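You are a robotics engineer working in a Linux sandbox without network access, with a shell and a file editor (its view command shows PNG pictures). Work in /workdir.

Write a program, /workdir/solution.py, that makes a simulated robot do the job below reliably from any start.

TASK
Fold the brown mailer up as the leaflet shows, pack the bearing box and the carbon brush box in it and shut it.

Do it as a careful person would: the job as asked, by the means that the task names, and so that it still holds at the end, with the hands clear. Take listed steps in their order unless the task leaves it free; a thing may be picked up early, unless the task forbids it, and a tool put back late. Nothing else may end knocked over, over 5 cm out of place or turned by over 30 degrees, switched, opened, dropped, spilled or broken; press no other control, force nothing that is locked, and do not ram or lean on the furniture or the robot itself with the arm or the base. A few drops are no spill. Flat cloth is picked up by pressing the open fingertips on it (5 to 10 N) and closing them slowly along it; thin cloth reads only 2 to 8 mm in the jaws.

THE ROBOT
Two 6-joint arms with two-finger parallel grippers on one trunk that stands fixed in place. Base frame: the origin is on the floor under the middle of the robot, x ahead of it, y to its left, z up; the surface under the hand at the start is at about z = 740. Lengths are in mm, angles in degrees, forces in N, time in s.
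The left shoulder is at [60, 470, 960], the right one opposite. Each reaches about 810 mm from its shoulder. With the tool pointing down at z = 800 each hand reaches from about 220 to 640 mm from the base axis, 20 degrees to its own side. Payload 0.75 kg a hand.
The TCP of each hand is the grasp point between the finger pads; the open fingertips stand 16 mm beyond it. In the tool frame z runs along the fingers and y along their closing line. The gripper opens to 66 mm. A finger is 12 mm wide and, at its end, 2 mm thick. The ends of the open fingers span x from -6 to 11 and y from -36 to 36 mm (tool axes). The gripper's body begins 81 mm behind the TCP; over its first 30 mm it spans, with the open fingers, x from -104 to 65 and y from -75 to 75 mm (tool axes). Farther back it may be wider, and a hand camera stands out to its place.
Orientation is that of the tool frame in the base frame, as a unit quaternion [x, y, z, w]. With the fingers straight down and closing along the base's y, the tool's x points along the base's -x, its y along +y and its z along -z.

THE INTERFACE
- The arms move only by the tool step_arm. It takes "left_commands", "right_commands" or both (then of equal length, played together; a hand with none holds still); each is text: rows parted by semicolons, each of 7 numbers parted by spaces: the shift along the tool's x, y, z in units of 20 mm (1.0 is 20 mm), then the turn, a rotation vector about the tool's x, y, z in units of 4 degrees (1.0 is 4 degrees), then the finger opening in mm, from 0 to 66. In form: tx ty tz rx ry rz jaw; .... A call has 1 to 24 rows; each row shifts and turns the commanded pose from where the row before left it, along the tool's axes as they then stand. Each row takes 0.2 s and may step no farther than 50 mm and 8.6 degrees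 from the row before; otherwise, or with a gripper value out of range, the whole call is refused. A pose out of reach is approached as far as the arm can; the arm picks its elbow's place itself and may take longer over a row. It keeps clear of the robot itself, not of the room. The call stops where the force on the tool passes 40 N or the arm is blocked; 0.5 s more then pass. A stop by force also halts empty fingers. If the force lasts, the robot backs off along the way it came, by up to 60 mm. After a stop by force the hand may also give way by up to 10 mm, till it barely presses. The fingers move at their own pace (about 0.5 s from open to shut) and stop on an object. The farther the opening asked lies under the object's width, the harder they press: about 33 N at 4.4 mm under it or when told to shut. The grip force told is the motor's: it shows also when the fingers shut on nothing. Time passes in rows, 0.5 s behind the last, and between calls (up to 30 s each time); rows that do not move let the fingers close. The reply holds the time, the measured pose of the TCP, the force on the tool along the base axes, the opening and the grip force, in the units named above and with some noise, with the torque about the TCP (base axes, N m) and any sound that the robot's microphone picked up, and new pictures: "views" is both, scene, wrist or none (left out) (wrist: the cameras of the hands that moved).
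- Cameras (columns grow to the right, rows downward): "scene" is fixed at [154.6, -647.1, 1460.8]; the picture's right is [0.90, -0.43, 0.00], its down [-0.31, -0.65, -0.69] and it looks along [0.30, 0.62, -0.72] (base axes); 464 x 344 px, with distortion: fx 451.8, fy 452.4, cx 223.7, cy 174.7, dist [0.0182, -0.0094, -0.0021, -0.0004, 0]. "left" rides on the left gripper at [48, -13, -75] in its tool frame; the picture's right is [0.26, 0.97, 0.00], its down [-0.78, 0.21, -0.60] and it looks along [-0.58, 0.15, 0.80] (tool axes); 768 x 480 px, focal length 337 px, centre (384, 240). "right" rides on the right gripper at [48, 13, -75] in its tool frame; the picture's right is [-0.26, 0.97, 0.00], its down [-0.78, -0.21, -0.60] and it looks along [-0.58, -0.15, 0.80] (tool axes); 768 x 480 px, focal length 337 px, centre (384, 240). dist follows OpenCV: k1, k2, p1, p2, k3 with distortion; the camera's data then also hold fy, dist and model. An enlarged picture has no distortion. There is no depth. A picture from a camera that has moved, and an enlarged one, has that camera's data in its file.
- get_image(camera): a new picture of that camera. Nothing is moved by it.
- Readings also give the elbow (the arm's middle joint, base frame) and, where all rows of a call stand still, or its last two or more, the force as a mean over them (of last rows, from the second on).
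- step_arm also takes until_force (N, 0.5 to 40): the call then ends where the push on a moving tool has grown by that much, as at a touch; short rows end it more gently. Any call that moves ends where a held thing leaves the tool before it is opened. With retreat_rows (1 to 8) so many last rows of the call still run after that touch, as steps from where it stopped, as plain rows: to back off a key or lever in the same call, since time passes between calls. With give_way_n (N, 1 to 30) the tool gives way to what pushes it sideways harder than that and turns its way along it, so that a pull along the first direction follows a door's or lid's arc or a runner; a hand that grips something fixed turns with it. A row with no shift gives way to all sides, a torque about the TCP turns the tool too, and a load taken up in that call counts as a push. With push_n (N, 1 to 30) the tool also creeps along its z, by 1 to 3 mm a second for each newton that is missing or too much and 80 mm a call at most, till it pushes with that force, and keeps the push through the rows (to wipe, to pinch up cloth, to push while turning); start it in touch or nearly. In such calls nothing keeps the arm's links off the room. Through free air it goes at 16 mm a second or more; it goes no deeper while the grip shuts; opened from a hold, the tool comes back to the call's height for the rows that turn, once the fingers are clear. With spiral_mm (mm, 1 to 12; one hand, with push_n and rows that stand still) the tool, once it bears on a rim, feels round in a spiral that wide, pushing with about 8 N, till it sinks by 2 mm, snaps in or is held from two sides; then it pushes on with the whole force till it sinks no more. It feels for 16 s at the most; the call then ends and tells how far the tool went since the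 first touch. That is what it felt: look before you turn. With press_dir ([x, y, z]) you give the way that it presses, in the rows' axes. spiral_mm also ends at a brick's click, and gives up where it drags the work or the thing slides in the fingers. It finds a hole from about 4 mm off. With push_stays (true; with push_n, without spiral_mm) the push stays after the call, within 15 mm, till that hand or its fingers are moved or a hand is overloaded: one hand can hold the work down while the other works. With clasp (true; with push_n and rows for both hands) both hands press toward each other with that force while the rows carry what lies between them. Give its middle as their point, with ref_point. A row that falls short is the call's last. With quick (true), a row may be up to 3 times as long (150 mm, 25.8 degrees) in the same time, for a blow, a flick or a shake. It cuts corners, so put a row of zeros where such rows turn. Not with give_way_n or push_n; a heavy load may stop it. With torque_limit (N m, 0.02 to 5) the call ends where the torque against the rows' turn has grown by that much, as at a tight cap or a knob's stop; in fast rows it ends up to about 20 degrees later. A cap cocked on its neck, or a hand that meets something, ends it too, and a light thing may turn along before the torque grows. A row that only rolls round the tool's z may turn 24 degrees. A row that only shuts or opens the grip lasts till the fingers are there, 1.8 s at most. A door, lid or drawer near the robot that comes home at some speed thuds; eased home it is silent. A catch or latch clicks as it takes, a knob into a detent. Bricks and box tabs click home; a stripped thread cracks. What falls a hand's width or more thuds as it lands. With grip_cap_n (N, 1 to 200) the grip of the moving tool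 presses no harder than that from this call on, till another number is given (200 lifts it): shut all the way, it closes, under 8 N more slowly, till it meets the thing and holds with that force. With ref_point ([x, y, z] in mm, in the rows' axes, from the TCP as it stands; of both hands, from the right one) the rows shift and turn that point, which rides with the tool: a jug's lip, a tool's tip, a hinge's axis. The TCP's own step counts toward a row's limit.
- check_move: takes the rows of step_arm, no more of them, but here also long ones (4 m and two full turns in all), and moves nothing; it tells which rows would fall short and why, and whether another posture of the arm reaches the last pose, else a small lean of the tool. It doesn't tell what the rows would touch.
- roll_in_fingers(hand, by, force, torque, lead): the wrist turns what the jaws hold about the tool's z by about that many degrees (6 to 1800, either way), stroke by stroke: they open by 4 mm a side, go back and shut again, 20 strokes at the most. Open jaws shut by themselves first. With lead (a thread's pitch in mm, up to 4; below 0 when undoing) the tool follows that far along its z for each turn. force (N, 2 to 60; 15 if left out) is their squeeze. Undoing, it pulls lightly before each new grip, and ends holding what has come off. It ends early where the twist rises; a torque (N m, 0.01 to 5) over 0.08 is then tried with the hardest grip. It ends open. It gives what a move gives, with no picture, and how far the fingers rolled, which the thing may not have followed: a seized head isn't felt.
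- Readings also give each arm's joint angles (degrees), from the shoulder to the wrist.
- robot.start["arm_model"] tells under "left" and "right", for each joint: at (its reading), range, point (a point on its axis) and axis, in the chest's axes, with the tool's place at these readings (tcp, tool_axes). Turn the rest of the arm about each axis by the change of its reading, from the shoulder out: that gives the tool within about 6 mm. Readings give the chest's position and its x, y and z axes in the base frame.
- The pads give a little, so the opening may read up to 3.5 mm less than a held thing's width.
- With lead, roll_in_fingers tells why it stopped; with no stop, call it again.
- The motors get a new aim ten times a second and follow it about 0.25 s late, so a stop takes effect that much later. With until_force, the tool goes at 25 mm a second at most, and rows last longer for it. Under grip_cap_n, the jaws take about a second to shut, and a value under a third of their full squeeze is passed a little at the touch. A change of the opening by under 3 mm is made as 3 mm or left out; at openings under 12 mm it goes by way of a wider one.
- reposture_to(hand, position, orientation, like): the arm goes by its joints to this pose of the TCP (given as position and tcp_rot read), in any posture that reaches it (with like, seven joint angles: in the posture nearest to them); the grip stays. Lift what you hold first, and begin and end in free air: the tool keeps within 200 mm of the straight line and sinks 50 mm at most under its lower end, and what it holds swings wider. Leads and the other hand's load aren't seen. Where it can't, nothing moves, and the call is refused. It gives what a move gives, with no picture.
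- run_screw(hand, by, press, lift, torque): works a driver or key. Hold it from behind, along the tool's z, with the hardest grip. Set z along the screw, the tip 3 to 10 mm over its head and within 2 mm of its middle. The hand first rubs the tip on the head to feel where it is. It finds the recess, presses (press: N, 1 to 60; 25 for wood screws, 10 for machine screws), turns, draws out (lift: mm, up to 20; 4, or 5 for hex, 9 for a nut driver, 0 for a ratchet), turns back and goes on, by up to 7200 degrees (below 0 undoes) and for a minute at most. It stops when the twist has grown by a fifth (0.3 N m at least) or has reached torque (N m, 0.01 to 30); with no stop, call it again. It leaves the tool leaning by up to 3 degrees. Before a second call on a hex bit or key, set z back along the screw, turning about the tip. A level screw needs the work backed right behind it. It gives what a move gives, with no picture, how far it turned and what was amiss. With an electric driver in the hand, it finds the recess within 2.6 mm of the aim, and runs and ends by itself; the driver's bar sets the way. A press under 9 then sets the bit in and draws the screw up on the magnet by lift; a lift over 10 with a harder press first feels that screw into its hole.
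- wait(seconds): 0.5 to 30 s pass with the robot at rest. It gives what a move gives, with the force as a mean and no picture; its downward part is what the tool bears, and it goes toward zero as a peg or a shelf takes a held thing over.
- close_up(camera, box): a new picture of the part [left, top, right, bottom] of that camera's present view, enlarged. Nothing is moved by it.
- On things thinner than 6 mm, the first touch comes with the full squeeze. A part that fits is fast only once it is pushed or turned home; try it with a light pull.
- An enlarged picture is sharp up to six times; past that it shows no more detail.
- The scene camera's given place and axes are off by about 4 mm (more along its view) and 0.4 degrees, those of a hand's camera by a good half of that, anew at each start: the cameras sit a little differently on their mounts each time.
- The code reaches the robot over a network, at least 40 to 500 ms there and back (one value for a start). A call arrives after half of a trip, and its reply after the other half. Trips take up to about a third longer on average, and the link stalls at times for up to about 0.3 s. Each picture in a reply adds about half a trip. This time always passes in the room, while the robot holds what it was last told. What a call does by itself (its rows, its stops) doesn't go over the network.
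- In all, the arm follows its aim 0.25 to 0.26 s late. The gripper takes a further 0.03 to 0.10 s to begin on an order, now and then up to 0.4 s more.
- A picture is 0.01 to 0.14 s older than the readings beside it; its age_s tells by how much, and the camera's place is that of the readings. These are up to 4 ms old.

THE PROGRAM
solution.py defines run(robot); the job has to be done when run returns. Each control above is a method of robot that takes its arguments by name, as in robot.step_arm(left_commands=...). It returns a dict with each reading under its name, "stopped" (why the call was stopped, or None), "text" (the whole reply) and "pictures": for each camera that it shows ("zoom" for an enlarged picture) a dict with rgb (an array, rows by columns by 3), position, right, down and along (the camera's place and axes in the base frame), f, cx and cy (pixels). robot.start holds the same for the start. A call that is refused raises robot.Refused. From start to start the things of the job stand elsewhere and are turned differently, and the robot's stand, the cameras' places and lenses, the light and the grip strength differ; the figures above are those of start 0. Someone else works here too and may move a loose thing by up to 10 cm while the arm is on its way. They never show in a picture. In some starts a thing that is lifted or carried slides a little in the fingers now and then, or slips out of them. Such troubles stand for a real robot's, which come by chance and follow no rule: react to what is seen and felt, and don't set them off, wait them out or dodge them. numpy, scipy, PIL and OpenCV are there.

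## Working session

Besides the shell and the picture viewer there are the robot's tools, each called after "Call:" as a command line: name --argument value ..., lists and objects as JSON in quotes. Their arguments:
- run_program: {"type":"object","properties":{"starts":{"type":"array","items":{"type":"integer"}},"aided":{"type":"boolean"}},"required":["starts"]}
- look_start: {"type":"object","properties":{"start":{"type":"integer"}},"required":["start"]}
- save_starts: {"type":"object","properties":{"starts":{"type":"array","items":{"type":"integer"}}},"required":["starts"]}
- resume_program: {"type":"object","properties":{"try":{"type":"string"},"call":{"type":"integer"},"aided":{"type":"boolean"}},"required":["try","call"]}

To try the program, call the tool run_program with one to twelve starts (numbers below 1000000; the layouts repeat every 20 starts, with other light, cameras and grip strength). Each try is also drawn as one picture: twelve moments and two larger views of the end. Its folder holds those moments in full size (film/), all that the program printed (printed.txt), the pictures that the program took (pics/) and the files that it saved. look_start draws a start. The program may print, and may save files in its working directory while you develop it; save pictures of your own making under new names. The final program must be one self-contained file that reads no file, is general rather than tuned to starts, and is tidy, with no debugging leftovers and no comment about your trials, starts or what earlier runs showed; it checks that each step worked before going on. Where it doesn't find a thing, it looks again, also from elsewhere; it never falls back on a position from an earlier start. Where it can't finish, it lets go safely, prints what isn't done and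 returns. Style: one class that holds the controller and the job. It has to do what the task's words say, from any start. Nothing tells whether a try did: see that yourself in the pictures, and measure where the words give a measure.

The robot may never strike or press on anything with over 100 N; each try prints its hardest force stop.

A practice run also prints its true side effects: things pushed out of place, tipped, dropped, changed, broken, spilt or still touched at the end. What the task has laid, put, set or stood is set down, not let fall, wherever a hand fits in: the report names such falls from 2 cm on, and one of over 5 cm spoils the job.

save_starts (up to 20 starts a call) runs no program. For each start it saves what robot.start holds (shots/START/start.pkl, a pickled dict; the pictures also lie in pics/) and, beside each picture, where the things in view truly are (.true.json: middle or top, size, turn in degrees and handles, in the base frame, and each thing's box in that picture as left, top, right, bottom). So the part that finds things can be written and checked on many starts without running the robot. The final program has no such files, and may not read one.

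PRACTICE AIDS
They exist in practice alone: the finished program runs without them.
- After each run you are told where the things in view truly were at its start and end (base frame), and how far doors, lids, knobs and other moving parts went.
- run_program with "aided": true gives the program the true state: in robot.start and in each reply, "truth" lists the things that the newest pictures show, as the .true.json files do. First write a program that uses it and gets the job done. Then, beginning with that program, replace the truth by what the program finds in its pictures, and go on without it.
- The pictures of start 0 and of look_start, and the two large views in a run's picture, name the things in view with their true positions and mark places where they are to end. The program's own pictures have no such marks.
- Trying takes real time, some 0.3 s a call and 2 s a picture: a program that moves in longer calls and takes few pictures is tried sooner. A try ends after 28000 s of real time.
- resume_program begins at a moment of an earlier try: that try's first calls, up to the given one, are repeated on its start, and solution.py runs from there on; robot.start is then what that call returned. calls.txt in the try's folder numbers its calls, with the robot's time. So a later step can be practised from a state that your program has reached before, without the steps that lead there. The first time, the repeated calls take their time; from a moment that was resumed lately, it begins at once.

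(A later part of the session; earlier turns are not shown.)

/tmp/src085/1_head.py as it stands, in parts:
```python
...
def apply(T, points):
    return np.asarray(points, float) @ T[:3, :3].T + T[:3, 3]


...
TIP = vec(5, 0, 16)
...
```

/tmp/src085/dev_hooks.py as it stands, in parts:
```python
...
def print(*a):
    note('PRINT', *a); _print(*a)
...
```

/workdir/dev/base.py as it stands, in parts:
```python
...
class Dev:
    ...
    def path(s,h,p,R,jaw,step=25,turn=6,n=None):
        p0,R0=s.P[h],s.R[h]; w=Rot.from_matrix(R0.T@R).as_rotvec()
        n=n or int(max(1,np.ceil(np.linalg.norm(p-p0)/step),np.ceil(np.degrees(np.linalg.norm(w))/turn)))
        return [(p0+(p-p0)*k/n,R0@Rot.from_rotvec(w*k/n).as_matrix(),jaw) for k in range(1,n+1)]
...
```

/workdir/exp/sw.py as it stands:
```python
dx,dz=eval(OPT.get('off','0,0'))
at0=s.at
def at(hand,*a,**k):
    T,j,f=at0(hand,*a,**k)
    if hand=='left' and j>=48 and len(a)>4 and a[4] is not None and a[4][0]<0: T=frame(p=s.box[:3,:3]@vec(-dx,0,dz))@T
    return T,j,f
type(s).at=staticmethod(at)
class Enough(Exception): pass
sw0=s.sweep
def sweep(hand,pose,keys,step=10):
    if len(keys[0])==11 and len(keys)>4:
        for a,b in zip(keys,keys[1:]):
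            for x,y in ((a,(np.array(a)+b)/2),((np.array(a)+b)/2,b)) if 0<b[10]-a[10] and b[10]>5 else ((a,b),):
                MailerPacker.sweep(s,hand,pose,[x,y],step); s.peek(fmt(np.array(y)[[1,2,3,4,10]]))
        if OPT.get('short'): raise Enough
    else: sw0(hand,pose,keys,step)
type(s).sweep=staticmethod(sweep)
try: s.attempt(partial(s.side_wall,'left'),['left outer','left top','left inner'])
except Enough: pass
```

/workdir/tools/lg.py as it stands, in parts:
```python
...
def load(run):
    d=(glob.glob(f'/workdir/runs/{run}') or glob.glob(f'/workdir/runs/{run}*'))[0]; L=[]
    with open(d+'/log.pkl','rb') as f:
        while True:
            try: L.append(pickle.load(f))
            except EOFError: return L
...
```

```bash
cd /workdir; cat src/4_sight.py; cat src/dev_hooks.py
```

```text
    # ---------------------------------------------------------------- looking

    def picture(self, hand):
        self.call("wait", seconds=0.5)
        picture = self.call("get_image", camera=hand)["pictures"][hand]
        view = dict(picture, rgb=np.asarray(picture["rgb"], np.float32), eye=self.eye(hand, self.joints(hand), self.errors[hand]))
        if hand not in self.grey:
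            self.grey[hand] = bench_colour(view)
        return dict(view, grey=self.grey[hand])

    def visit(self, hand, waypoint):
        """Takes a picture from the waypoint; gives None if the hand can't get there safely."""
        q = self.posture(hand, [waypoint])
        if q is None or abs(q[4]) < 10 or self.strain(hand, [waypoint]) > 30 or self.room(hand, q, self.obstacles(hand)).min() < 15:
            return None
        self.travel(hand, [waypoint])
        return self.picture(hand)

    def park(self, hand):
        """Takes the hand out of the way, to where its camera sees the mailer from the side."""
        y = np.clip(self.box[1, 3], -70, 70)
        post = looking(hand, vec(330, y - 300 * SIDE[hand], 1075), vec(385, y, TABLE + 50), EZ)
        if hand not in self.parked or not near(self.parked[hand], post[0], 25, 5):
            self.travel(hand, [post])
            self.parked[hand] = post[0]

    def survey(self):
        for hand in sorted(HANDS, key=lambda hand: hand in self.parked):
            self.park(hand)
        self.views = {hand: self.picture(hand) for hand in HANDS}

    def fit(self, views, worked):
        """Fits the mailer to the views, as it lies on its floor or has rocked back onto its lid; tells if that was clear."""
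        creases = [25 if name in worked or angle != self.seen[name] else 3 if name == "back" else 1.5
                   for name, angle in self.angles.items()]
        hinge, back, found = vec(0, 56.5, 0), self.angles["back"], []
        for (shift, twist), rocked in product(((12, 5), (50, 20)), (False, True) if 5 < back < 50 else (False,)):
            rock = about(EX, hinge, -back * rocked)
            pose, angles, share, _ = locate(MAILER, views, self.box @ rock, [shift, shift, 0, 2.4 * rocked, 0, twist, *creases],
                                            self.angles, self.box @ frame(p=hinge * (back < 50)))
            found.append((share, on_bench(*place_of(pose @ inverse(rock))), angles, rocked))
            if share > 0.8:
                break
        share, *state = max(found, key=lambda fit: fit[0])
        if share > 0.6:
            self.box, self.angles, self.rocked = state
            self.seen = dict(self.angles)
        return share > 0.6

    def look(self, worked=()):
        """Finds how the mailer stands and how its creases are bent, above all those that were worked on."""
        self.survey()
        views = list(self.views.values())
        if self.fit(views, worked):
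            return
        for hand in HANDS:
            views += filter(None, [self.visit(hand, looking(hand, vec(240, -140 * SIDE[hand], 1090), self.box[:3, 3], EZ))])
            self.park(hand)
        self.survey()
        if not self.fit(views, worked) and not self.fit(views, self.angles):
            raise Failed("the mailer can't be made out")

    def check_unmoved(self, hand):
        """While the hand is at work, the other one checks, if it is parked, that nobody has moved the mailer."""
        if OTHER[hand] in self.parked and not self.rocked:
            before = self.views[OTHER[hand]]
            old, new = (tint(view, "brown")["votes"] for view in (before, self.picture(OTHER[hand])))
            mailer = shadow(before, MAILER, self.box @ np.array(list(fold(self.seen).values())), 0.25)
            if min((mailer * (old > 0.4) * (new < -0.4)).sum(), ((old < -0.4) * (new > 0.4)).sum()) > 0.02 * mailer.sum():
                raise Failed("the mailer has been moved")

    def calibrate(self):
        """Learns the errors of both arms from how the flat blank looks from many sides."""
        self.errors, sights = {hand: np.zeros(len(ARM_SPREAD)) for hand in HANDS}, []

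        def note(hand, view):
            guesses = [self.box] if sights else (locate(MAILER, [view], on_bench(360, 0, yaw), [70, 70, 0, 0, 0, 15])[0]
                                                 for yaw in range(-90, 270, 45))
            for guess in guesses:
                pose, _, share, information = locate(MAILER, [view], guess, [12, 12, 12, 4, 4, 4], pivot=view["eye"])
                if share > 0.7:
                    doubt = np.linalg.inv(information) / 4 + np.diag([0.25] * 3 + [0.06] * 3) ** 2
                    sights.append((hand, self.joints(hand), inverse(pose) @ view["eye"], np.linalg.cholesky(np.linalg.inv(doubt)).T))
                    return self.adjust(sights, guess)

        self.survey()
        for hand in HANDS:
            note(hand, self.views[hand])
        for hand in HANDS:
            x, y, mirror = self.box[0, 3], np.clip(self.box[1, 3], -100, 100), vec(1, SIDE[hand], 1)
            for eye, target, up in VANTAGES:
                view = self.visit(hand, looking(hand, mirror * eye + (0, y / 3, TABLE), mirror * (*target, 0) + (x, y, TABLE),
                                                mirror * heading(up, 90)))
                if view:
                    note(hand, view)
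            self.park(hand)
            self.views[hand] = self.picture(hand)
            self.check_unmoved(hand)
            if sum(sight[0] == hand for sight in sights) < 5:
                raise Failed(f"the {hand} camera saw too little of the mailer")
        self.calibrated = True

    def adjust(self, sights, box):
        """Fits the arms' errors and the blank's place to the sights: hand, joint readings, eye in the blank's frame, weights."""
        def unpack(x):
            return dict(zip(HANDS, x[3:].reshape(2, -1))), box @ nudge(np.r_[x[:2], 0, 0, 0, x[2]])

        def misses(x):
            errors, pose = unpack(x)
            return np.concatenate([x / np.r_[60, 60, 10, ARM_SPREAD, ARM_SPREAD]]
                                  + [weights @ offset_of(inverse(self.eye(hand, q, errors[hand])) @ pose @ eye)
                                     for hand, q, eye, weights in sights])

        x = np.r_[0, 0, 0, self.errors["left"], self.errors["right"]]
        now = misses(x)
        slopes = np.stack([(misses(x + 0.01 * e) - now) / 0.01 for e in np.eye(len(x))], 1)
        for _ in range(3):
            x = x - np.linalg.lstsq(slopes, misses(x), rcond=None)[0]
        self.errors, self.box = unpack(x)

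    def look_down(self, hand, x, y):
        """Takes a picture of the bench so far ahead and to the hand's side, if it can."""
        target = vec(x, -y * SIDE[hand], TABLE)
        return self.visit(hand, looking(hand, target + (-130, 0, 320), target, -EX))

    def find(self, name):
        """Looks over the bench for a small box, first on its own side."""
        shape, own, _ = GOODS[name]
        places = np.roll([(490, 290), (400, 230), (430, 400), (560, 380), (540, 160), (340, 120)], -(self.tries % 3), 0)
        for hand, place in product((own, OTHER[own]), places):
            view = self.look_down(hand, *place)
            self.goods[name] = view and spot(shape, view, 0)
            if self.goods[name] is not None:
                return
        raise Failed(f"the {name} can't be found")

import os, pickle, time
NAMES = {'front wall': 'front', 'back wall': 'back', 'lid': 'lid', 'tuck flap': 'tuck'}
for s_ in HANDS:
    NAMES.update({s_ + ' ' + a: s_ + ' ' + b for a, b in (('front ear', 'front ear'), ('back ear', 'back ear'), ('outer wall', 'outer'), ('wall top', 'top'), ('inner wall', 'inner'), ('lid wing', 'wing'))})
NAMES = {'brown mailer ' + k: v for k, v in NAMES.items()}
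def short(n): return ''.join(w[0] for w in n.split()) if ' ' in n else n[0].upper()
def fmt(v, n=0): return '(' + ','.join(f'{x:.{n}f}' for x in v) + ')'
def note(*a):
    with open('dev.txt', 'a') as f: _print(*a, file=f)
_print = print
def print(*a):
    note('PRINT', *a); _print(*a)
class Dev(MailerPacker):
    worked = None; ncall = 0; W = np.eye(4); stage = ''; op = ''; depth = 0
    def call(s, name, **a):
        try: r = super().call(name, **a)
        except s.robot.Refused as e: note('REFUSED', name, fmt(a.get('like', [])), e); raise
        s.ncall += 1
        for t in r.get('truth') or []:
            if r.get('pictures'): s.truth[t['name']] = dict(t, call=s.ncall)
        if 'out of reach' in r.get('text', ''): note('  ', s.ncall, r['text'][r['text'].index('out of reach'):][:200].split('\n')[0])
        if r.get('heard') or r.get('stopped'): note('  ', s.ncall, r.get('heard') or '', r.get('stopped') or '')
        with open('log.pkl', 'ab') as f:
            pickle.dump(dict(n=s.ncall, name=name, op=s.op, args=a, reply={k: v for k, v in r.items() if k not in ('pictures', 'text', 'truth')}, box=s.box, goal=dict(s.goal), force=dict(s.force),
                             tool={h: s.tool(h) for h in HANDS}, aimed={h: s.aimed(h) for h in HANDS}, jaw=dict(s.jaw)), f)
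        return r
    def save(s, rgb, kind, **meta):
        os.makedirs('my', exist_ok=True); f = f'my/{s.ncall:04d}_{kind}'
        cv2.imwrite(f + '.jpg', np.ascontiguousarray(np.asarray(rgb)[:, :, ::-1]).astype(np.uint8), [cv2.IMWRITE_JPEG_QUALITY, 97, cv2.IMWRITE_JPEG_SAMPLING_FACTOR, cv2.IMWRITE_JPEG_SAMPLING_FACTOR_444])
        pickle.dump(dict(meta, box=s.box, angles=dict(s.angles), seen=dict(s.seen), truth=dict(s.truth), W=s.W, op=s.op, n=s.ncall, worked=s.worked, parked=list(s.parked), goods=dict(s.goods)), open(f + '.pkl', 'wb'))
    def picture(s, hand):
        v = super().picture(hand); s.save(v['rgb'], hand, view={k: x for k, x in v.items() if k != 'rgb'}, q=s.joints(hand), errors=s.errors[hand], tool=s.tool(hand)); return v
    def true_place(s, name='brown mailer'):
        t = s.truth[name]; return s.W @ on_bench(*t['centre'][:2], t['yaw'])
    def peek(s, tag=''):
        c = s.scene; v = dict(c, eye=frame(square(np.array([c['right'], c['down'], c['along']]).T), c['position'])); P = apply(s.box, (0, 20, 50)); u = project(v, P); w = 230 * c['f'] / np.linalg.norm(P - v['eye'][:3, 3])
        r = s.call('close_up', camera='scene', box=[int(x) for x in (max(0, u[0] - w), max(0, u[1] - w * .75), min(464, u[0] + w), min(344, u[1] + w * .75))])
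        s.save(r['pictures']['zoom']['rgb'], 'zoom')
        if s.truth:
            B = inverse(s.box); t = s.truth['brown mailer']
            note('   peek', s.ncall, tag, ' '.join(f"{short(v)}{s.truth[k]['now']:.0f}" for k, v in NAMES.items() if s.truth.get(k, {}).get('call') == s.ncall), 'box', fmt(np.array(place_of(B @ s.true_place()))), 'tilt', t['tilt'],
                 *[f"{h[0]}F{fmt(B[:3, :3] @ s.reply[h + '_force'])} w{s.reply[h + '_grip_width']:.0f} err{fmt(B[:3, :3] @ apply(s.tool(h) - s.aimed(h), TIP))}" for h in HANDS if h not in s.parked])
    def sweep(s, hand, pose, keys, step=10):
        if s.op not in OPT.get('peek', '').split(','): return super().sweep(hand, pose, keys, step)
        for a, b in zip(keys, keys[1:]): super().sweep(hand, pose, [a, b], step); s.peek(fmt(b[:5]))
    def calibrate(s):
        super().calibrate()
        if s.truth: s.W = np.eye(4); s.W = s.box @ inverse(s.true_place())
        note('  errors', fmt(s.errors['left'], 1), fmt(s.errors['right'], 1), 'W', fmt(place_of(s.W), 1))
    def look(s, worked=()):
        n0 = s.ncall; expected = dict(s.angles); trouble = None
        s.worked = list(worked)
        try: super().look(worked)
        except Failed as e:
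            if not OPT.get('truth'): raise
            note('  LOOK FAILED'); s.survey(); s.box = s.true_place()
        s.worked = None
        text = f'  look {s.ncall} t{s.reply["time_s"]:.0f} ' + fmt(place_of(s.box)) + (' off' + fmt(place_of(inverse(s.true_place()) @ s.box), 1) if s.truth else '')
        text += ' ROCKED' * s.rocked
        for k, v in NAMES.items():
            t = s.truth.get(k); fresh = t and t['call'] > n0
            if v in worked or (fresh and abs(t['now'] - s.angles[v]) > 4) or (not fresh and abs(expected[v] - s.angles[v]) > 4): text += f" {short(v)}{s.angles[v]:.0f}" + (f"/{t['now']:.0f}" if fresh else '/?')
        note(text)
    def spot_note(s, name):
        if s.goods.get(name) is not None and name in s.truth:
            d = np.array(place_of(inverse(s.true_place(name)) @ s.goods[name])); d[2] = (d[2] + 45) % 90 - 45
            note('  ', name, fmt(place_of(s.goods[name])), 'off', fmt(d, 1), 'age', s.ncall - s.truth[name]['call'])
    def find(s, name): super().find(name); s.spot_note(name)
    def is_packed(s, name):
        ok = super().is_packed(name)
        note('   packed?', name, ok, 'truly', fmt(place_of(inverse(s.box) @ s.true_place(name)), 1) if name in s.truth else ''); s.spot_note(name); return ok
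    def choose_sites(s): super().choose_sites(); note('   lead', s.lead)
    def attempt(s, action, worked=()):
        s.op = getattr(action, 'func', action).__name__
        d = {k: v for k, v in s.__dict__.items() if k not in ('robot', 'views', 'bench')}; d['reply'] = {k: v for k, v in s.reply.items() if k != 'pictures'}
        os.makedirs('state', exist_ok=True); pickle.dump(d, open(f'state/{s.ncall}.pkl', 'wb'))
        note(f'[{s.ncall}]', s.op, *[a for a in getattr(action, 'args', ()) if isinstance(a, str)], *[short(w) for w in worked], f'try{s.tries}')
        super().attempt(action, worked)
STAGES = ['prepare', 'raise_walls', 'turn_ears_in', 'roll_sides', 'pack', 'close']
def staged(name):
    def f(s):
        if s.stage and STAGES.index(name) < STAGES.index(s.stage): return
        if STAGES.index(name) > STAGES.index(OPT.get('last', 'close')): raise Failed('dev stop')
        s.stage = name; getattr(MailerPacker, name)(s)
    return f
for n_ in STAGES: setattr(Dev, n_, staged(n_))
def run(robot):
    t = time.process_time()
    if OPT.get('resume'):
        folder, n = next(r.split('/') for r in OPT['resume'].split(',') if r.split('/')[0].split('_')[1] == os.getcwd().split('_')[-1])
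        s = Dev.__new__(Dev); s.__dict__.update(pickle.load(open(f'/workdir/runs/{folder}/state/{n}.pkl', 'rb')))
        s.robot = robot; s.reply.update(robot.start); s.bench = []
        for k, v in MailerPacker(type('R', (), dict(start=pickle.load(open('/workdir/shots/17/start.pkl', 'rb'))))).__dict__.items(): s.__dict__.setdefault(k, v)
        s.survey()
    else:
        s = Dev(robot); s.truth = {t['name']: dict(t, call=0) for t in robot.start.get('truth', [])}; s.scene = {k: v for k, v in robot.start['pictures']['scene'].items() if k != 'rgb'}
    try:
        exec(OPT.get('do', 's.run()'))
    except Exception:
        import traceback; print(traceback.format_exc()[-900:])
    note('cpu', round(time.process_time() - t), 'time', s.reply['time_s'], 'calls', s.ncall)
```

```bash
cd /workdir; for n in 41 43 44; do echo == $n; grep -n -A14 "ears left" runs/085_start$n/dev.txt | head -5 >/dev/null; sed -n '/front_wall/,/carry/p' runs/085_start$n/dev.txt | cut -c1-220; done; cat tools/lg.py
```

```text
== 41
[439] front_wall right F try0
  look 474 t619 (390,32,-77) off(-1.0,-0.0,0.1) F86/?
[474] lift_lid left B try0
  look 505 t673 (391,29,-78) off(-0.2,0.4,-0.4) B36/?
[505] back_wall left B try0
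  look 542 t735 (391,29,-78) off(0.4,0.5,-0.3) B87/? li19/24
[542] shift try0
  look 567 t768 (387,-1,-87) off(0.3,0.2,-0.6) li19/24
[567] ears left lfe lbe try0
  look 608 t839 (386,-5,-88) off(0.2,-0.3,-0.5) lfe74/? lbe92/? li18/24
[608] ears right rfe rbe try0
  look 652 t915 (387,-4,-88) off(-0.9,-0.0,-0.1) li18/24 rfe112/92 rbe98/?
[652] side_wall left lo lt li try0
   675  stopped in row 4 (left hand): the force on the tool passed its limit at 40 N (the readings are from after the stop); the commanded pose is now the measured one
PRINT Trouble: a move was stopped: stopped in row 4 (left hand): the force on the tool passed its limit at 40 N (the readings are from after the stop); the commanded pose is now the measured one
  look 689 t974 (387,-8,-89) off(-1.1,0.7,-0.1) lo49/51 lt14/45 li54/20
[689] side_wall left lo lt li try1
   716 click, click 
  look 729 t1032 (401,6,-97) off(-0.4,0.5,-0.6) B88/? lo89/90 lt95/82 li91/97
[729] shift try0
  look 752 t1060 (384,-2,-88) off(0.5,0.1,-0.2) lt95/82 li91/97
[752] lock_side left try0
  look 770 t1083 (383,0,-88) off(-0.9,-0.6,-0.2) lt99/88 li86/91
[770] side_wall right ro rt ri try0
   804 click, click 
  look 817 t1156 (382,-3,-88) off(0.9,0.2,-0.4) lt99/88 ro91/90 rt94/83 ri90/?
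[817] lock_side right try0
  look 834 t1177 (381,-6,-88) off(0.4,-0.6,0.4) lt99/88 rt94/88
   packed? bearing box False truly (-393.8,47.0,-1.4)
   bearing box (418,389,-1) off (-0.0,1.0,-0.9) age 0
[834] <lambda> try0
PRINT Trouble: the bearing box isn't in the fingers
  look 851 t1201 (382,-5,-88) off(-0.7,-0.5,0.3) lt99/88 rt94/88
   packed? bearing box False truly (-322.8,18.6,-2.3)
[851] <lambda> try1
   bearing box (393,320,-1) off (-2.1,1.4,-0.2) age 0
  look 881 t1239 (382,-5,-88) off(-0.8,-0.2,0.3) lt99/88 rt94/88
   packed? bearing box True truly (-28.1,3.3,-179.3)
   bearing box (385,26,3) off (2.4,-0.9,0.5) age 0
   packed? carbon brush box False truly (280.2,-45.2,-160.3)
   carbon brush box (345,-285,21) off (1.1,-0.8,-0.6) age 0
[881] <lambda> try0
  look 904 t1272 (382,-5,-88) off(-0.3,0.1,0.3) lt99/88 rt94/88
   packed? carbon brush box True truly (34.5,3.5,89.7)
   carbon brush box (387,-37,89) off (0.5,2.3,-2.4) age 0
[904] tuck T try0
   925  stopped in row 3 (right hand): the held thing left the tool; the commanded pose is now the measured one
   927  stopped in row 5 (right hand): the held thing left the tool; the commanded pose is now the measured one
  look 943 t1340 (383,-5,-88) off(0.1,-0.0,0.1) T65/67 lt99/88 li86/91 rt94/88
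[943] wing right rw try0
  look 975 t1392 (383,-4,-88) off(-0.4,0.1,0.0) lt99/88 rt94/88 rw92/90
[975] wing left lw try0
  look 1008 t1448 (381,-6,-88) off(-0.2,0.2,-0.2) lt99/88 lw91/87 rt94/88
[1008] shut L T try0
  look 1045 t1513 (381,-5,-88) off(-1.0,0.7,-0.4) L84/? T91/? lt99/88 li86/91 rt94/88
PRINT The mailer is folded, packed and shut.
cpu 24 time 1512.6 calls 1045
== 43
[345] front_wall left F try0
  look 381 t510 (388,-34,-104) off(0.3,0.4,-0.0) F89/88
[381] lift_lid right B try0
  look 411 t564 (388,-31,-103) off(-0.2,-0.4,0.3) B35/?
[411] back_wall right B try0
  look 443 t623 (402,-24,-95) off(-0.1,-0.5,0.4) B30/? rbe-50/-0 rw1/40
[443] shift try1
  look 464 t649 (387,-29,-101) off(-0.5,-0.7,0.6) rbe-50/-0 rw1/40
[464] back_wall right B try1
  look 497 t710 (397,-23,-96) off(-1.0,-1.0,0.1) F74/? B94/? lbe-36/? rw9/35
[497] shift try0
  look 518 t737 (385,-12,-89) off(0.1,-0.2,0.1) F88/? rw20/35
[518] ears left lfe lbe try0
  look 562 t814 (385,-17,-90) off(-0.5,-0.6,0.2) lfe67/89 lbe93/89 rw26/35
[562] ears right rfe rbe try0
  look 607 t894 (385,-13,-89) off(-0.4,-0.1,0.5) B74/? rfe86/91 rbe87/88 rw41/53
[607] side_wall left lo lt li try0
   634  stopped in row 4 (left hand): the force on the tool passed its limit at 40 N (the readings are from after the stop); the commanded pose is now the measured one
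PRINT Trouble: a move was stopped: stopped in row 4 (left hand): the force on the tool passed its limit at 40 N (the readings are from after the stop); the commanded pose is now the measured one
  look 647 t956 (385,-17,-90) off(-0.2,0.4,0.4) lo51/51 lt8/34 li50/26 rw43/53
[647] side_wall left lo lt li try1
  look 690 t1018 (394,-9,-96) off(0.3,-0.3,-0.2) B82/? lo52/52 lt34/34 li160/70 rw45/53
[690] shift try2
  look 712 t1047 (387,-12,-88) off(-0.1,0.1,0.5) li160/70 rw48/53
[712] side_wall left lo lt li try2
   740  stopped in row 4 (left hand): the force on the tool passed its limit at 40 N (the readings are from after the stop); the commanded pose is now the measured one
PRINT Trouble: a move was stopped: stopped in row 4 (left hand): the force on the tool passed its limit at 40 N (the readings are from after the stop); the commanded pose is now the measured one
  look 755 t1111 (389,-15,-90) off(0.2,-0.1,0.3) B91/? lo51/51 lt16/4 li172/77
[755] side_wall left lo lt li try3
REFUSED reposture_to (36,16,0,111,14,48,-146) it found no way there; nothing moved
  look 802 t1180 (386,-15,-89) off(-0.3,-0.9,0.1) lo52/52 lt30/32 li79/78
PRINT Stopped, as bending the left outer and the left top and the left inner didn't work. Not done: rolling the side walls over, packing the two boxes, shutting the lid.
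cpu 19 time 1180.3 calls 802
== 44
[348] front_wall right F try0
  look 385 t591 (392,32,-76) off(-0.4,0.0,-0.0) F88/? rfe-11/-17
[385] lift_lid left B try0
  look 416 t651 (391,28,-77) off(-0.2,0.5,0.7) B35/?
[416] back_wall left B try0
  look 448 t717 (392,27,-78) off(-0.4,-0.4,0.6) B88/?
[448] shift try0
  look 473 t757 (387,2,-87) off(0.0,0.6,0.8)
[473] ears left lfe lbe try0
  look 516 t842 (385,-2,-89) off(-0.3,0.4,0.6) lfe89/92 lbe91/? li14/18
[516] ears right rfe rbe try0
  look 557 t926 (385,2,-87) off(-0.8,-0.1,0.1) li14/18 rfe88/90 rbe97/?
[557] side_wall left lo lt li try0
   590 click, click 
  look 604 t1010 (386,2,-87) off(0.8,0.0,0.2) lo88/90 lt96/82 li89/98
[604] lock_side left try0
  look 618 t1032 (385,3,-87) off(-0.0,0.6,0.2) lt98/91
[618] side_wall right ro rt ri try0
   651 click, click 
  look 665 t1115 (384,1,-87) off(-0.3,0.7,-0.0) lt98/91 ro89/90 rt95/83 ri90/96
[665] lock_side right try0
  look 682 t1141 (382,-1,-87) off(-0.1,0.6,0.1) lt98/91 ri90/86
   packed? bearing box False truly (-351.4,18.3,175.9)
   bearing box (382,352,0) off (0.4,1.2,1.3) age 0
[682] <lambda> try0
  look 706 t1180 (382,-1,-87) off(0.6,0.6,-0.0) lt98/91
   packed? bearing box True truly (-28.5,1.9,0.0)
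   bearing box (384,28,4) off (-0.9,1.2,1.4) age 0
   packed? carbon brush box False truly (270.5,-6.6,-93.0)
   carbon brush box (392,-271,90) off (-2.7,-0.5,0.1) age 0
[706] <lambda> try0
  look 730 t1219 (382,-1,-87) off(0.2,0.5,0.0) lt98/91
   packed? carbon brush box True truly (34.9,1.7,90.0)
   carbon brush box (388,-37,93) off (1.9,-1.1,0.2) age 0
[730] tuck T try0
   747  stopped in row 13 (right hand): the held thing left the tool; the commanded pose is now the measured one
   752  stopped in row 9 (right hand): the held thing left the tool; the commanded pose is now the measured one
  look 768 t1295 (384,-3,-87) off(0.2,0.2,0.2) T63/65 lt98/90 rw-3/-7
[768] wing right rw try0
  look 801 t1356 (384,-2,-87) off(0.2,0.9,0.1) lt98/90 rw88/88
[801] wing left lw try0
  look 835 t1420 (383,-2,-87) off(-0.4,0.6,0.1) lt98/90 lw79/84
[835] shut L T try0
  look 872 t1492 (382,-1,-87) off(-0.2,0.5,0.0) L83/? T90/? lt98/90 lw79/89
PRINT The mailer is folded, packed and shut.
cpu 22 time 1491.9 calls 872
"""lg.py RUNFOLDER from to : per call, for hands that moved: tip in mailer frame, miss, force felt, push, jaw, width, grip"""
import sys,pickle,glob
exec(open('/workdir/src/1_head.py').read())
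def load(run):
    d=(glob.glob(f'/workdir/runs/{run}') or glob.glob(f'/workdir/runs/{run}*'))[0]; L=[]
    with open(d+'/log.pkl','rb') as f:
        while True:
            try: L.append(pickle.load(f))
            except EOFError: return L
def f(v,n=0): return '('+','.join(f'{x:.{n}f}' for x in v)+')'
if __name__=='__main__':
  for e in load(sys.argv[1]):
    if int(sys.argv[2])<=e['n']<=int(sys.argv[3]) and (e['name'] not in('get_image','close_up','wait') or e['args'].get('seconds',0)>1):
        r=e['reply']; B=inverse(e['box']); t=f"{e['n']} {r['time_s']:.0f} {e['name'][:4]}"
        for h in HANDS:
            if h+'_commands' in e['args'] or e['args'].get('hand')==h or (len(sys.argv)>4 and e['name']!='get_image'):
                t+=f" {h[0]}{f(apply(B@e['tool'][h],TIP))} e{f(B[:3,:3]@apply(e['tool'][h]-e['aimed'][h],TIP),1)} F{f(B[:3,:3]@r[h+'_force'])} p{f(B[:3,:3]@e['force'][h])} j{e['jaw'][h]:.0f}/{r[h+'_grip_width']:.1f} g{r[h+'_finger_force']:.0f}"
        print(t,(r.get('stopped') or '')[:50],r.get('heard') or '')
```

```bash
cd /workdir; for a in "41 660 676" "41 695 718" "43 618 635" "44 565 592"; do set -- $a; echo == $a; python3 tools/lg.py 085_start$1 $2 $3 | cut -c1-150; done
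```

```text
== 41 660 676
660 926 step r(30,-26,4) e(1.7,-1.3,-0.5) F(-9,9,23) p(0,0,-25) j0/0.0 g19  
661 928 repo l(-199,-3,91) e(0.2,-0.2,-1.0) F(-3,-2,0) p(0,0,0) j66/65.7 g0  
662 930 step l(-175,-3,15) e(0.5,-0.7,-1.7) F(-2,-2,1) p(0,0,0) j66/65.7 g0  
663 932 step l(-171,-4,14) e(-1.8,-0.9,-1.6) F(-3,-2,1) p(0,0,0) j66/65.8 g1  
664 933 step l(-156,-5,46) e(-2.5,-0.3,-3.1) F(-1,1,-3) p(0,0,0) j60/61.5 g0  
665 935 step l(-125,-8,79) e(-0.5,0.4,-1.5) F(-5,-2,-1) p(0,0,0) j40/40.5 g1  
666 937 step l(-86,-10,93) e(-0.2,-0.2,-0.2) F(-5,-3,1) p(0,0,0) j26/26.5 g0  
667 940 step l(-45,-10,87) e(-0.2,0.0,0.7) F(-4,-2,1) p(0,0,0) j26/26.2 g0  
668 944 step l(-207,-16,55) e(-0.2,-0.7,-1.8) F(0,1,2) p(0,0,0) j66/65.9 g0  
669 945 step l(-193,-16,30) e(-0.0,-0.4,0.3) F(-3,-2,4) p(0,0,0) j66/65.8 g0  
670 947 step l(-161,-15,48) e(-0.6,-1.7,-2.8) F(-3,-2,1) p(0,0,0) j66/65.9 g0  
671 950 step l(-125,-13,56) e(0.3,-2.1,-2.8) F(-4,-2,2) p(2,-0,-1) j66/65.8 g0  
672 951 step l(-123,-13,56) e(-4.2,-1.7,-4.3) F(-12,-5,8) p(4,-0,-8) j66/64.5 g0  
673 952 step l(-118,-12,56) e(-7.6,-1.2,-1.4) F(-16,-8,17) p(2,-0,-13) j66/64.3 g0  
674 954 step l(-112,-12,51) e(-10.3,-0.6,2.5) F(-18,-12,22) p(-3,-0,-10) j66/63.7 g0  
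675 955 step l(-107,-8,51) e(-8.4,3.5,15.6) F(-1,1,5) p(-4,-0,-5) j66/65.9 g0 stopped in row 4 (left hand): the force on the too 
676 956 step r(33,-27,4) e(5.1,-2.2,-0.5) F(1,1,31) p(0,0,-25) j0/0.0 g19  
== 41 695 718
695 982 step r(29,-26,16) e(1.2,-1.0,-0.5) F(3,-3,1) p(0,0,0) j0/0.0 g17  
696 983 step r(29,-26,16) e(1.2,-0.6,-0.3) F(4,-3,1) p(0,0,0) j0/0.0 g18  
697 984 step r(28,-24,17) e(0.4,1.3,-0.2) F(3,-2,1) p(0,0,0) j0/0.0 g17  
698 985 step r(28,-24,5) e(-0.4,1.4,0.5) F(2,-3,1) p(0,0,0) j0/0.0 g17  
699 987 step r(29,-24,4) e(0.6,1.0,-0.4) F(-10,7,17) p(0,0,-20) j0/0.0 g18  
700 988 step r(29,-24,4) e(1.1,0.7,-0.5) F(-10,8,22) p(0,0,-25) j0/0.0 g17  
701 990 repo l(-217,-16,100) e(-0.1,-0.9,-1.2) F(-2,-2,-0) p(0,0,0) j66/65.9 g0  
702 992 step l(-208,-17,56) e(-0.4,-1.0,-0.8) F(1,2,1) p(0,0,0) j66/65.9 g0  
703 993 step l(-193,-16,27) e(-0.2,-0.3,-1.8) F(-3,-2,2) p(0,0,0) j66/65.9 g0  
704 995 step l(-161,-13,49) e(-0.5,0.3,-1.9) F(-3,-4,1) p(0,0,0) j66/65.9 g0  
705 997 step l(-123,-12,58) e(1.8,-0.9,-1.2) F(-4,-3,2) p(2,0,-1) j66/65.9 g0  
706 998 step l(-118,-14,56) e(0.6,-3.0,-4.5) F(-2,-1,4) p(4,-0,-8) j66/65.9 g0  
707 1000 step l(-113,-14,50) e(-2.7,-3.0,-6.7) F(-3,-1,5) p(2,0,-13) j66/65.9 g0  
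708 1001 step l(-106,-13,45) e(-3.7,-2.0,-4.1) F(-1,-2,7) p(-3,-0,-10) j66/65.9 g0  
709 1003 step l(-102,-11,32) e(-3.1,-0.3,-2.7) F(-1,-3,5) p(-4,-0,-5) j66/65.9 g0  
710 1004 step l(-98,-11,25) e(-2.8,-0.4,-2.7) F(-2,-3,4) p(-4,0,-3) j66/65.9 g0  
711 1005 step l(-85,-11,18) e(-3.4,0.3,-3.7) F(-3,-2,3) p(-3,-0,-3) j48/48.2 g1  
712 1006 step r(30,-26,4) e(2.4,-0.8,-0.2) F(3,-3,5) p(0,0,-15) j0/0.0 g17  
713 1008 step l(-83,-11,17) e(1.2,0.5,1.8) F(-1,-4,4) p(-3,-0,-1) j26/26.0 g2  
714 1010 step l(-87,-8,18) e(-1.0,2.8,3.1) F(-3,1,1) p(0,0,0) j3/9.7 g12  
715 1012 step l(-87,-10,17) e(2.0,1.5,1.9) F(7,6,-1) p(0,0,2) j3/11.3 g25  
716 1013 step l(-90,-10,17) e(0.4,0.6,2.0) F(-4,-2,10) p(0,0,-10) j3/8.5 g25  click, click
717 1014 step l(-90,-10,17) e(0.1,0.8,2.2) F(-1,2,20) p(0,0,-16) j3/8.5 g25  
718 1016 step l(-90,-12,12) e(-0.2,-0.6,-2.9) F(4,4,-2) p(0,0,0) j30/30.2 g0  
== 43 618 635
618 907 step r(29,-24,5) e(1.0,1.5,0.4) F(-10,8,22) p(0,0,-24) j0/0.0 g19  
619 908 step r(29,-24,5) e(1.1,1.5,0.4) F(-9,6,23) p(0,0,-26) j0/0.0 g20  
620 910 repo l(-199,-3,93) e(-0.0,-0.3,0.2) F(-2,-3,1) p(0,0,0) j66/66.1 g0  
621 912 step l(-175,-3,17) e(-0.1,-0.4,0.9) F(-3,-3,2) p(0,0,0) j66/66.1 g0  
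622 914 step l(-173,-2,15) e(-4.5,0.3,-1.0) F(-7,-3,2) p(0,0,0) j66/66.1 g1  
623 915 step l(-155,-5,48) e(-1.8,-0.4,-1.0) F(-2,-0,-2) p(0,0,0) j60/59.4 g0  
624 917 step l(-127,-7,78) e(-3.1,0.8,-2.1) F(-5,-3,1) p(0,0,0) j40/40.6 g1  
625 919 step l(-87,-9,94) e(-1.4,1.1,0.7) F(-6,-3,2) p(0,0,0) j26/25.8 g0  
626 922 step l(-45,-9,89) e(-0.4,0.8,2.6) F(-5,-3,2) p(0,0,0) j26/25.5 g0  
627 926 step l(-208,-16,57) e(-0.3,-0.4,-0.1) F(-0,0,1) p(0,0,0) j66/66.1 g0  
628 927 step l(-194,-15,30) e(-1.3,0.5,1.1) F(-4,-2,4) p(0,0,0) j66/65.8 g0  
629 929 step l(-161,-13,50) e(-0.7,-0.2,-0.5) F(-3,-3,2) p(0,0,0) j66/65.8 g0  
630 932 step l(-125,-11,60) e(0.4,-0.5,0.5) F(-3,-3,2) p(2,-0,-1) j66/65.8 g0  
631 933 step l(-120,-12,59) e(-1.5,-1.3,-1.4) F(-8,-2,5) p(4,0,-8) j66/65.2 g0  
632 935 step l(-115,-12,56) e(-5.2,-1.1,-1.0) F(-7,-3,13) p(2,-0,-13) j66/65.5 g0  
633 936 step l(-111,-11,54) e(-8.9,0.1,5.0) F(-18,-12,22) p(-3,0,-10) j66/64.1 g0  
634 938 step l(-109,-9,53) e(-10.5,2.5,18.5) F(-4,-2,8) p(-4,0,-5) j66/65.2 g0 stopped in row 4 (left hand): the force on the too 
635 938 step r(33,-23,5) e(5.3,1.8,0.6) F(-2,5,25) p(0,0,-26) j0/0.0 g19  
== 44 565 592
565 938 step r(29,-25,17) e(1.0,-0.1,0.6) F(-2,1,2) p(0,0,0) j0/0.0 g25  
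566 940 step r(29,-24,5) e(0.9,0.6,0.8) F(1,-1,3) p(0,0,0) j0/0.0 g25  
567 941 step r(30,-25,5) e(1.9,0.3,0.3) F(-9,8,18) p(0,0,-20) j0/0.0 g26  
568 942 step r(30,-25,5) e(2.1,0.1,0.3) F(-9,8,23) p(0,0,-24) j0/0.0 g26  
569 945 repo l(-199,-3,91) e(0.0,0.1,-1.0) F(-3,-3,0) p(0,0,0) j66/66.0 g0  
570 948 step l(-177,-4,16) e(-1.3,-1.1,-0.4) F(-6,-2,3) p(0,0,0) j66/66.0 g0  
571 949 step l(-177,-3,12) e(-8.2,-0.7,-3.5) F(-12,-5,2) p(0,0,0) j66/66.0 g0  
572 951 step l(-156,-4,47) e(-2.4,0.6,-1.6) F(-3,-0,-2) p(0,0,0) j60/61.7 g2  
573 953 step l(-128,-7,78) e(-3.3,1.7,-2.0) F(-4,-3,2) p(0,0,0) j40/40.0 g0  
574 955 step l(-88,-9,93) e(-2.6,1.6,-0.7) F(-5,-3,1) p(0,0,0) j26/25.8 g0  
575 958 step l(-47,-9,88) e(-2.2,1.4,1.8) F(-5,-3,2) p(0,0,0) j26/25.7 g0  
576 962 step l(-207,-17,54) e(0.1,-1.9,-2.5) F(1,1,1) p(0,0,0) j66/65.6 g0  
577 964 step l(-194,-16,29) e(-1.2,-0.4,-0.4) F(-4,-2,3) p(0,0,0) j66/65.5 g0  
578 966 step l(-160,-13,50) e(0.5,0.1,-0.9) F(-4,-2,1) p(0,0,0) j66/65.6 g0  
579 968 step l(-125,-11,59) e(0.3,-0.0,-0.8) F(-5,-3,3) p(2,0,-1) j66/65.4 g0  
580 970 step l(-122,-11,58) e(-3.6,0.1,-1.8) F(-10,-4,7) p(4,-0,-8) j66/64.7 g0  
581 972 step l(-116,-11,53) e(-5.6,-0.2,-4.1) F(-8,-1,10) p(2,-0,-13) j66/65.2 g0  
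582 973 step l(-107,-11,42) e(-5.0,0.2,-6.3) F(-1,-1,5) p(-3,0,-10) j66/65.9 g1  
583 975 step l(-104,-11,30) e(-5.2,0.5,-5.2) F(-2,-2,3) p(-4,-0,-5) j66/65.9 g1  
584 976 step l(-99,-10,24) e(-3.4,1.4,-3.2) F(-3,-3,4) p(-4,0,-3) j66/65.8 g0  
585 978 step l(-86,-11,18) e(-4.5,0.4,-3.8) F(-3,-3,1) p(-3,-0,-3) j48/47.9 g0  
586 979 step r(32,-26,5) e(3.9,-0.6,0.5) F(5,-3,9) p(0,0,-15) j0/0.0 g26  
587 981 step l(-85,-10,17) e(-0.4,0.9,1.5) F(-2,-4,4) p(-3,-0,-1) j26/26.3 g1  
588 982 step l(-89,-8,17) e(-2.6,3.3,2.4) F(-0,3,0) p(0,0,0) j3/8.4 g23  
589 984 step l(-88,-8,17) e(1.3,2.7,2.0) F(8,6,-1) p(0,0,2) j3/11.1 g32  
590 986 step l(-91,-10,16) e(-0.6,1.3,0.8) F(-6,-3,11) p(0,0,-10) j3/8.7 g24  click, click
591 988 step l(-91,-10,16) e(-0.6,1.3,0.7) F(4,5,19) p(0,0,-16) j3/8.7 g24  
592 989 step l(-91,-10,13) e(-0.6,0.8,-2.0) F(4,4,-2) p(0,0,0) j30/30.5 g0  
```

```bash
cd /workdir; cat tools/sw.py; cat > tools/sj.py <<'E'
"""sj.py RUN : for each side_wall: seen walls/ears before, truth nearest in time, peak forces in the over sweep"""
import sys,glob,pickle,re,os
exec(open('/workdir/tools/lg.py').read().split("if __name__")[0])
for d in sorted(glob.glob(f'/workdir/runs/{sys.argv[1]}_start*')):
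    L=load(os.path.basename(d)); txt=open(d+'/dev.txt').read()
    for m in re.finditer(r'\[(\d+)\] side_wall (\w+) .* try(\d)',txt):
        n=int(m[1]); h=m[2]; st=pickle.load(open(f'{d}/state/{n}.pkl','rb')); a=st['seen']; T=st['truth']
        def t(k):
            x=T.get('brown mailer '+k); return '%.0f@%d'%(x['now'],n-x['call']) if x and 'now' in x else '?'
        E=[e for e in L if n<e['n']<n+40 and e['op']=='side_wall' and h+'_commands' in e['args'] and e['force'][h][2]<-7 and e['jaw'][h]>60]
        print(d[-2:],h[0],m[3],'F%.0f/%s B%.0f/%s fe%s be%s'%(a['front'],t('front wall'),a['back'],t('back wall'),t(h+' front ear'),t(h+' back ear')),'Fz',[round(e['reply'][h+'_force'][2]) for e in E[:4]],'ez',[round(apply(e['tool'][h]-e['aimed'][h],TIP)[2]) for e in E[:4]])
E
python3 tools/sj.py 085;  python3 tools/sj.py 084
```

```text
"""sw.py RUNFOLDER... : side wall, the pushing finger's path about the top crease (X 93.2, z 56.6), per call"""
import sys
sys.path.insert(0,'/workdir/tools')
from lg import *
for run in sys.argv[1:]:
    L=load(run); out=[]; on=False; last=None
    for e in L:
        if e['op']!='side_wall' or e['name']!='step_arm': continue
        for h in HANDS:
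            if h+'_commands' in e['args'] and e['jaw'][h]>=47 and e['force'][h].any() and e['tool'][h][2,3]<830:
                B=inverse(e['box']); m=vec(SIDE[h],1,1); T=B@e['tool'][h]; r=e['reply']
                P=[m*apply(T,TIP+EY*s*e['jaw'][h]/2) for s in(1,-1)]; p=min(P,key=lambda p:p[0])-(93.2,0,56.6)
                if last is None or e['n']-last>5: out.append(f"\n {run} {h[0]} {e['n']}:")
                last=e['n']; F=m*(B[:3,:3]@r[h+'_force']); er=m*(B[:3,:3]@apply(e['tool'][h]-e['aimed'][h],TIP))
                out.append(f" {f(p[::2])}e{f(er[::2])}F{f(F[::2])}")
    print(''.join(out[:int(9)]),end='')
print()
40 l 0 F88/87@40 B88/90@40 fe91@0 be88@0 Fz [6, 11, 6] ez [-1, -2, -5]
40 r 0 F89/88@13 B87/88@13 fe91@0 be91@0 Fz [4, 10, 6] ez [-1, -2, -4]
41 l 0 F87/86@39 B86/87@39 fe90@0 be88@39 Fz [8, 17, 22] ez [-4, -1, 2]
41 l 1 F86/87@32 B83/87@32 fe90@0 be88@32 Fz [4, 5, 7] ez [-4, -7, -4]
41 r 0 F91/89@13 B88/88@13 fe92@13 be86@13 Fz [5, 10, 5] ez [-1, -3, -6]
42 l 0 F88/87@37 B89/89@37 fe90@0 be86@0 Fz [6, 10, 6] ez [-1, -2, -5]
42 r 0 F89/88@13 B87/88@13 fe91@0 be87@0 Fz [6, 9, 6] ez [-1, -3, -5]
43 l 0 F89/89@39 B74/92@39 fe89@0 be88@0 Fz [5, 13, 22] ez [-1, -1, 5]
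43 l 1 F89/89@35 B75/73@35 fe89@0 be89@0 Fz [4, 7, 13] ez [-2, -3, 1]
43 l 2 F89/88@17 B82/81@17 fe89@0 be88@0 Fz [2, 6, 12] ez [-5, -5, 1]
43 l 3 F89/89@37 B91/81@37 fe89@0 be88@37 Fz [3, 4, 6] ez [-4, -8, -5]
44 l 0 F89/88@36 B87/87@36 fe92@0 be88@36 Fz [7, 10, 5] ez [-2, -4, -6]
44 r 0 F89/88@9 B88/88@9 fe89@0 be91@9 Fz [7, 11, 6] ez [-1, 0, -3]
45 l 0 F89/88@38 B89/89@38 fe90@0 be86@0 Fz [6, 9, 4] ez [-1, -3, -5]
45 r 0 F89/88@13 B87/88@13 fe91@0 be90@0 Fz [7, 10, 5] ez [-1, -3, -5]
46 l 0 F90/88@37 B90/90@37 fe90@0 be87@0 Fz [6, 10, 5] ez [-1, -2, -5]
46 r 0 F90/89@11 B89/90@11 fe93@0 be90@0 Fz [5, 10, 4] ez [-1, -2, -5]
48 l 0 F92/89@37 B91/90@37 fe89@0 be88@37 Fz [6, 11, 7] ez [-1, 0, -4]
48 r 0 F92/91@11 B90/90@11 fe91@11 be89@11 Fz [8, 10, 5] ez [-2, -2, -5]
49 l 0 F90/89@40 B89/88@40 fe89@0 be89@0 Fz [6, 10, 6] ez [0, 0, -4]
49 r 0 F90/89@13 B89/89@13 fe90@0 be88@0 Fz [6, 11, 5] ez [-2, -2, -4]
52 l 0 F91/90@36 B88/89@36 fe91@0 be89@36 Fz [5, 10, 6] ez [0, -2, -4]
52 r 0 F90/89@11 B88/88@11 fe89@11 be86@11 Fz [6, 10, 6] ez [-1, 0, -3]
54 l 0 F88/88@39 B88/88@39 fe91@0 be89@0 Fz [8, 9, 6] ez [-1, -3, -6]
54 r 0 F89/88@11 B87/88@11 fe90@0 be88@0 Fz [8, 11, 5] ez [-1, -3, -5]
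56 l 0 F88/87@39 B87/87@39 fe93@0 be89@0 Fz [5, 10, 6] ez [-1, -1, -4]
56 r 0 F89/88@13 B87/88@13 fe90@0 be88@0 Fz [5, 10, 4] ez [-1, -3, -4]
30 l 0 F87/86@36 B86/86@36 fe90@0 be86@0 Fz [6, 11, 7] ez [0, 0, -3]
30 r 0 F89/88@13 B87/88@13 fe91@0 be88@0 Fz [8, 10, 4] ez [-2, -3, -5]
31 l 0 F87/87@37 B88/88@37 fe88@0 be83@0 Fz [5, 13, 6] ez [-2, 0, -3]
31 r 0 F89/88@11 B87/88@11 fe90@0 be90@0 Fz [7, 11, 6] ez [-2, -2, -4]
33 l 0 F87/86@36 B82/87@36 fe90@0 be86@0 Fz [6, 12, 19] ez [-2, -2, 2]
33 r 0 F88/86@13 B88/83@13 fe91@0 be88@0 Fz [9, 18, 28] ez [-2, -2, 6]
33 r 1 F89/88@32 B88/88@32 fe92@0 be88@32 Fz [9, 17, 5] ez [-2, -2, 7]
33 r 2 F89/88@25 B89/88@25 fe92@0 be89@25 Fz [9, 16, 26] ez [-3, -2, 6]
33 r 3 F90/88@16 B89/88@16 fe92@0 be89@0 Fz [10, 19, 26] ez [-3, -2, 6]
38 l 0 F91/91@36 B87/87@36 fe92@0 be90@36 Fz [8, 15, 14] ez [-4, -2, 1]
38 r 0 F91/90@11 B89/88@11 fe91@11 be88@11 Fz [6, 11, 7] ez [0, 0, -3]
39 l 0 F86/86@35 B87/88@35 fe92@0 be87@0 Fz [6, 11, 5] ez [-1, -2, -5]
39 r 0 F88/88@12 B88/88@12 fe91@0 be88@12 Fz [7, 10, 6] ez [-1, -1, -4]
t9 l 0 F87/87@36 B82/87@36 fe89@0 be84@0 Fz [9, 12, 22] ez [-3, -2, 3]
t9 l 1 F87/86@17 B82/82@17 fe89@0 be84@0 Fz [3, 6, 7] ez [-4, -7, -4]
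t9 r 0 F90/89@13 B89/88@13 fe91@0 be89@0 Fz [8, 18, 8] ez [-3, -2, 7]
t9 r 1 F91/89@31 B89/88@31 fe92@0 be89@31 Fz [9, 19, 7] ez [-3, -2, 7]
t9 r 2 F90/89@25 B90/88@25 fe92@0 be89@25 Fz [9, 18, 28] ez [-3, -2, 7]
t9 r 3 F91/89@17 B90/88@17 fe91@0 be89@0 Fz [8, 18, 6] ez [-2, -2, 7]
```

```bash
cd /workdir; for n in 33 9; do echo == $n; sed -n '/ears left/,/carry/p' runs/084_start$n/dev.txt | grep -v "stopped in row" | cut -c1-150; done; python3 tools/sw.py 084_start33 084_start9 085_start44 085_start41 085_start43 2>&1 | cut -c1-260
```

```text
== 33
[689] ears left lfe lbe try0
  look 729 t1075 (385,-15,-90) off(-0.8,-0.1,0.2) lfe91/90 lbe90/86 li15/20 rw30/36
[729] ears right rfe rbe try0
  look 771 t1154 (384,-11,-89) off(-0.1,-0.5,0.4) B82/? li15/20 rfe66/92 rbe93/89
[771] side_wall left lo lt li try0
  look 821 t1239 (380,-11,-89) off(-0.2,0.1,-0.1) lo90/90 lt97/75 li88/104
[821] lock_side left try0
   831 click, click 
  look 840 t1265 (378,-8,-89) off(0.3,-0.5,-0.1) B88/? lt96/89
[840] side_wall right ro rt ri try0
  look 878 t1332 (380,-2,-86) off(0.3,-1.1,0.1) lt96/89 ro50/50 rt9/1 ri11/20 rw34/82
[878] side_wall right ro rt ri try1
  look 909 t1384 (381,2,-84) off(0.1,-0.6,0.0) lt96/89 ro51/51 rt11/1 ri8/20 rw36/82
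[909] side_wall right ro rt ri try2
  look 940 t1434 (381,9,-82) off(1.0,-0.6,0.3) lt96/89 ro51/51 rt10/1 ri9/19 rw38/82
[940] shift try3
  look 962 t1464 (385,-10,-88) off(0.1,-1.1,-0.3) lt96/89 rt10/1 ri9/19 rw38/82
[962] side_wall right ro rt ri try3
  look 993 t1513 (388,-3,-86) off(-0.1,-0.7,-0.1) lt96/89 ro51/51 rt10/1 ri9/19 rw38/82
PRINT Stopped, as bending the right outer and the right top and the right inner didn't work. Not done: rolling the side walls over, packing the two bo
cpu 36 time 1513.3 calls 993
== 9
[829] ears left lfe lbe try0
  look 870 t1348 (388,-18,-91) off(-0.1,-0.2,0.4) lfe94/89 lbe88/84 rw29/35
[870] ears right rfe rbe try0
  look 912 t1428 (387,-15,-90) off(-1.0,-0.3,0.2) B82/? rfe66/92 rbe88/89
[912] side_wall left lo lt li try0
  look 950 t1494 (389,-20,-92) off(-0.3,-0.9,0.3) lo51/51 lt5/42 li63/24
[950] shift try1
  look 972 t1524 (387,-11,-89) off(-0.6,-0.2,-0.4) lt5/42 li63/24
[972] side_wall left lo lt li try1
   997 click, click 
  look 1011 t1590 (407,9,-99) off(1.0,-0.3,0.3) B89/? lo90/90 lt97/81 li88/98 rw35/40
[1011] shift try0
  look 1034 t1624 (386,-9,-88) off(0.1,-1.0,0.2) lt97/81 li88/98 rw35/40
[1034] lock_side left try0
  look 1053 t1650 (385,-7,-88) off(0.5,-0.5,0.1) lt99/92 rw35/40
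[1053] side_wall right ro rt ri try0
  look 1090 t1719 (385,-1,-86) off(0.4,-0.5,0.5) lt99/92 ro50/50 rt9/1 ri11/21 rw35/84
[1090] side_wall right ro rt ri try1
  look 1121 t1771 (385,3,-85) off(1.2,-0.6,0.1) lt99/92 ro51/51 rt11/1 ri8/20 rw36/84
[1121] side_wall right ro rt ri try2
  look 1152 t1820 (388,7,-83) off(1.6,0.5,-0.2) lt99/92 ro51/51 rt11/1 ri8/19 rw39/84
[1152] shift try3
  look 1175 t1852 (385,-8,-88) off(1.4,-0.4,0.5) lt99/92 rt11/1 ri8/19 rw39/84
[1175] side_wall right ro rt ri try3
  look 1206 t1904 (387,-3,-87) off(0.6,-0.2,-0.1) lt99/92 ro52/51 rt8/1 ri10/19 rw39/84
PRINT Stopped, as bending the right outer and the right top and the right inner didn't work. Not done: rolling the side walls over, packing the two bo
cpu 40 time 1904.0 calls 1206

 084_start33 l 791: (-2,9)e(-2,-1)F(4,2) (-6,9)e(1,-2)F(8,6) (-13,6)e(3,-2)F(6,12) (-17,1)e(6,2)F(14,19) (-27,-2)e(-1,12)F(7,18) (-34,-6)e(-4,15)F(4,17) (-31,-33)e(4,-1)F(3,2)
 084_start33 r 860:
 084_start9 l 932: (-0,8)e(0,-1)F(3,3) (-5,8)e(2,-3)F(9,9) (-10,5)e(5,-2)F(6,12) (-14,1)e(9,3)F(16,22) (-18,1)e(8,16)F(8,13)
 084_start9 l 986: (0,9)e(1,-1)F(3,2) (-8,6)e(-1,-4)F(4,3)
 085_start44 l 579: (-1,9)e(-0,-1)F(5,3) (-3,8)e(4,-2)F(10,7) (-10,3)e(6,-4)F(8,10) (-18,-8)e(5,-6)F(1,5) (-21,-21)e(5,-5)F(2,3) (-27,-26)e(3,-3)F(3,4) (-31,-35)e(4,-4)F(3,1)
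 085_start44 r 640:
 085_start41 l 671: (-1,7)e(-0,-3)F(4,2) (-3,6)e(4,-4)F(12,8) (-8,6)e(8,-1)F(16,17) (-13,1)e(10,2)F(18,22) (-18,1)e(8,16)F(1,5)
 085_start41 l 705: (-2,8)e(-2,-1)F(4,2) (-7,6)e(-1,-4)F(2,4)
 085_start43 l 630: (-1,10)e(-0,0)F(3,2) (-5,9)e(2,-1)F(8,5) (-10,6)e(5,-1)F(7,13) (-15,4)e(9,5)F(18,22) (-16,3)e(11,18)F(4,8)
 085_start43 l 662: (-1,10)e(-0,1)F(5,1) (-8,8)e(-1,-2)F(4,4)
```

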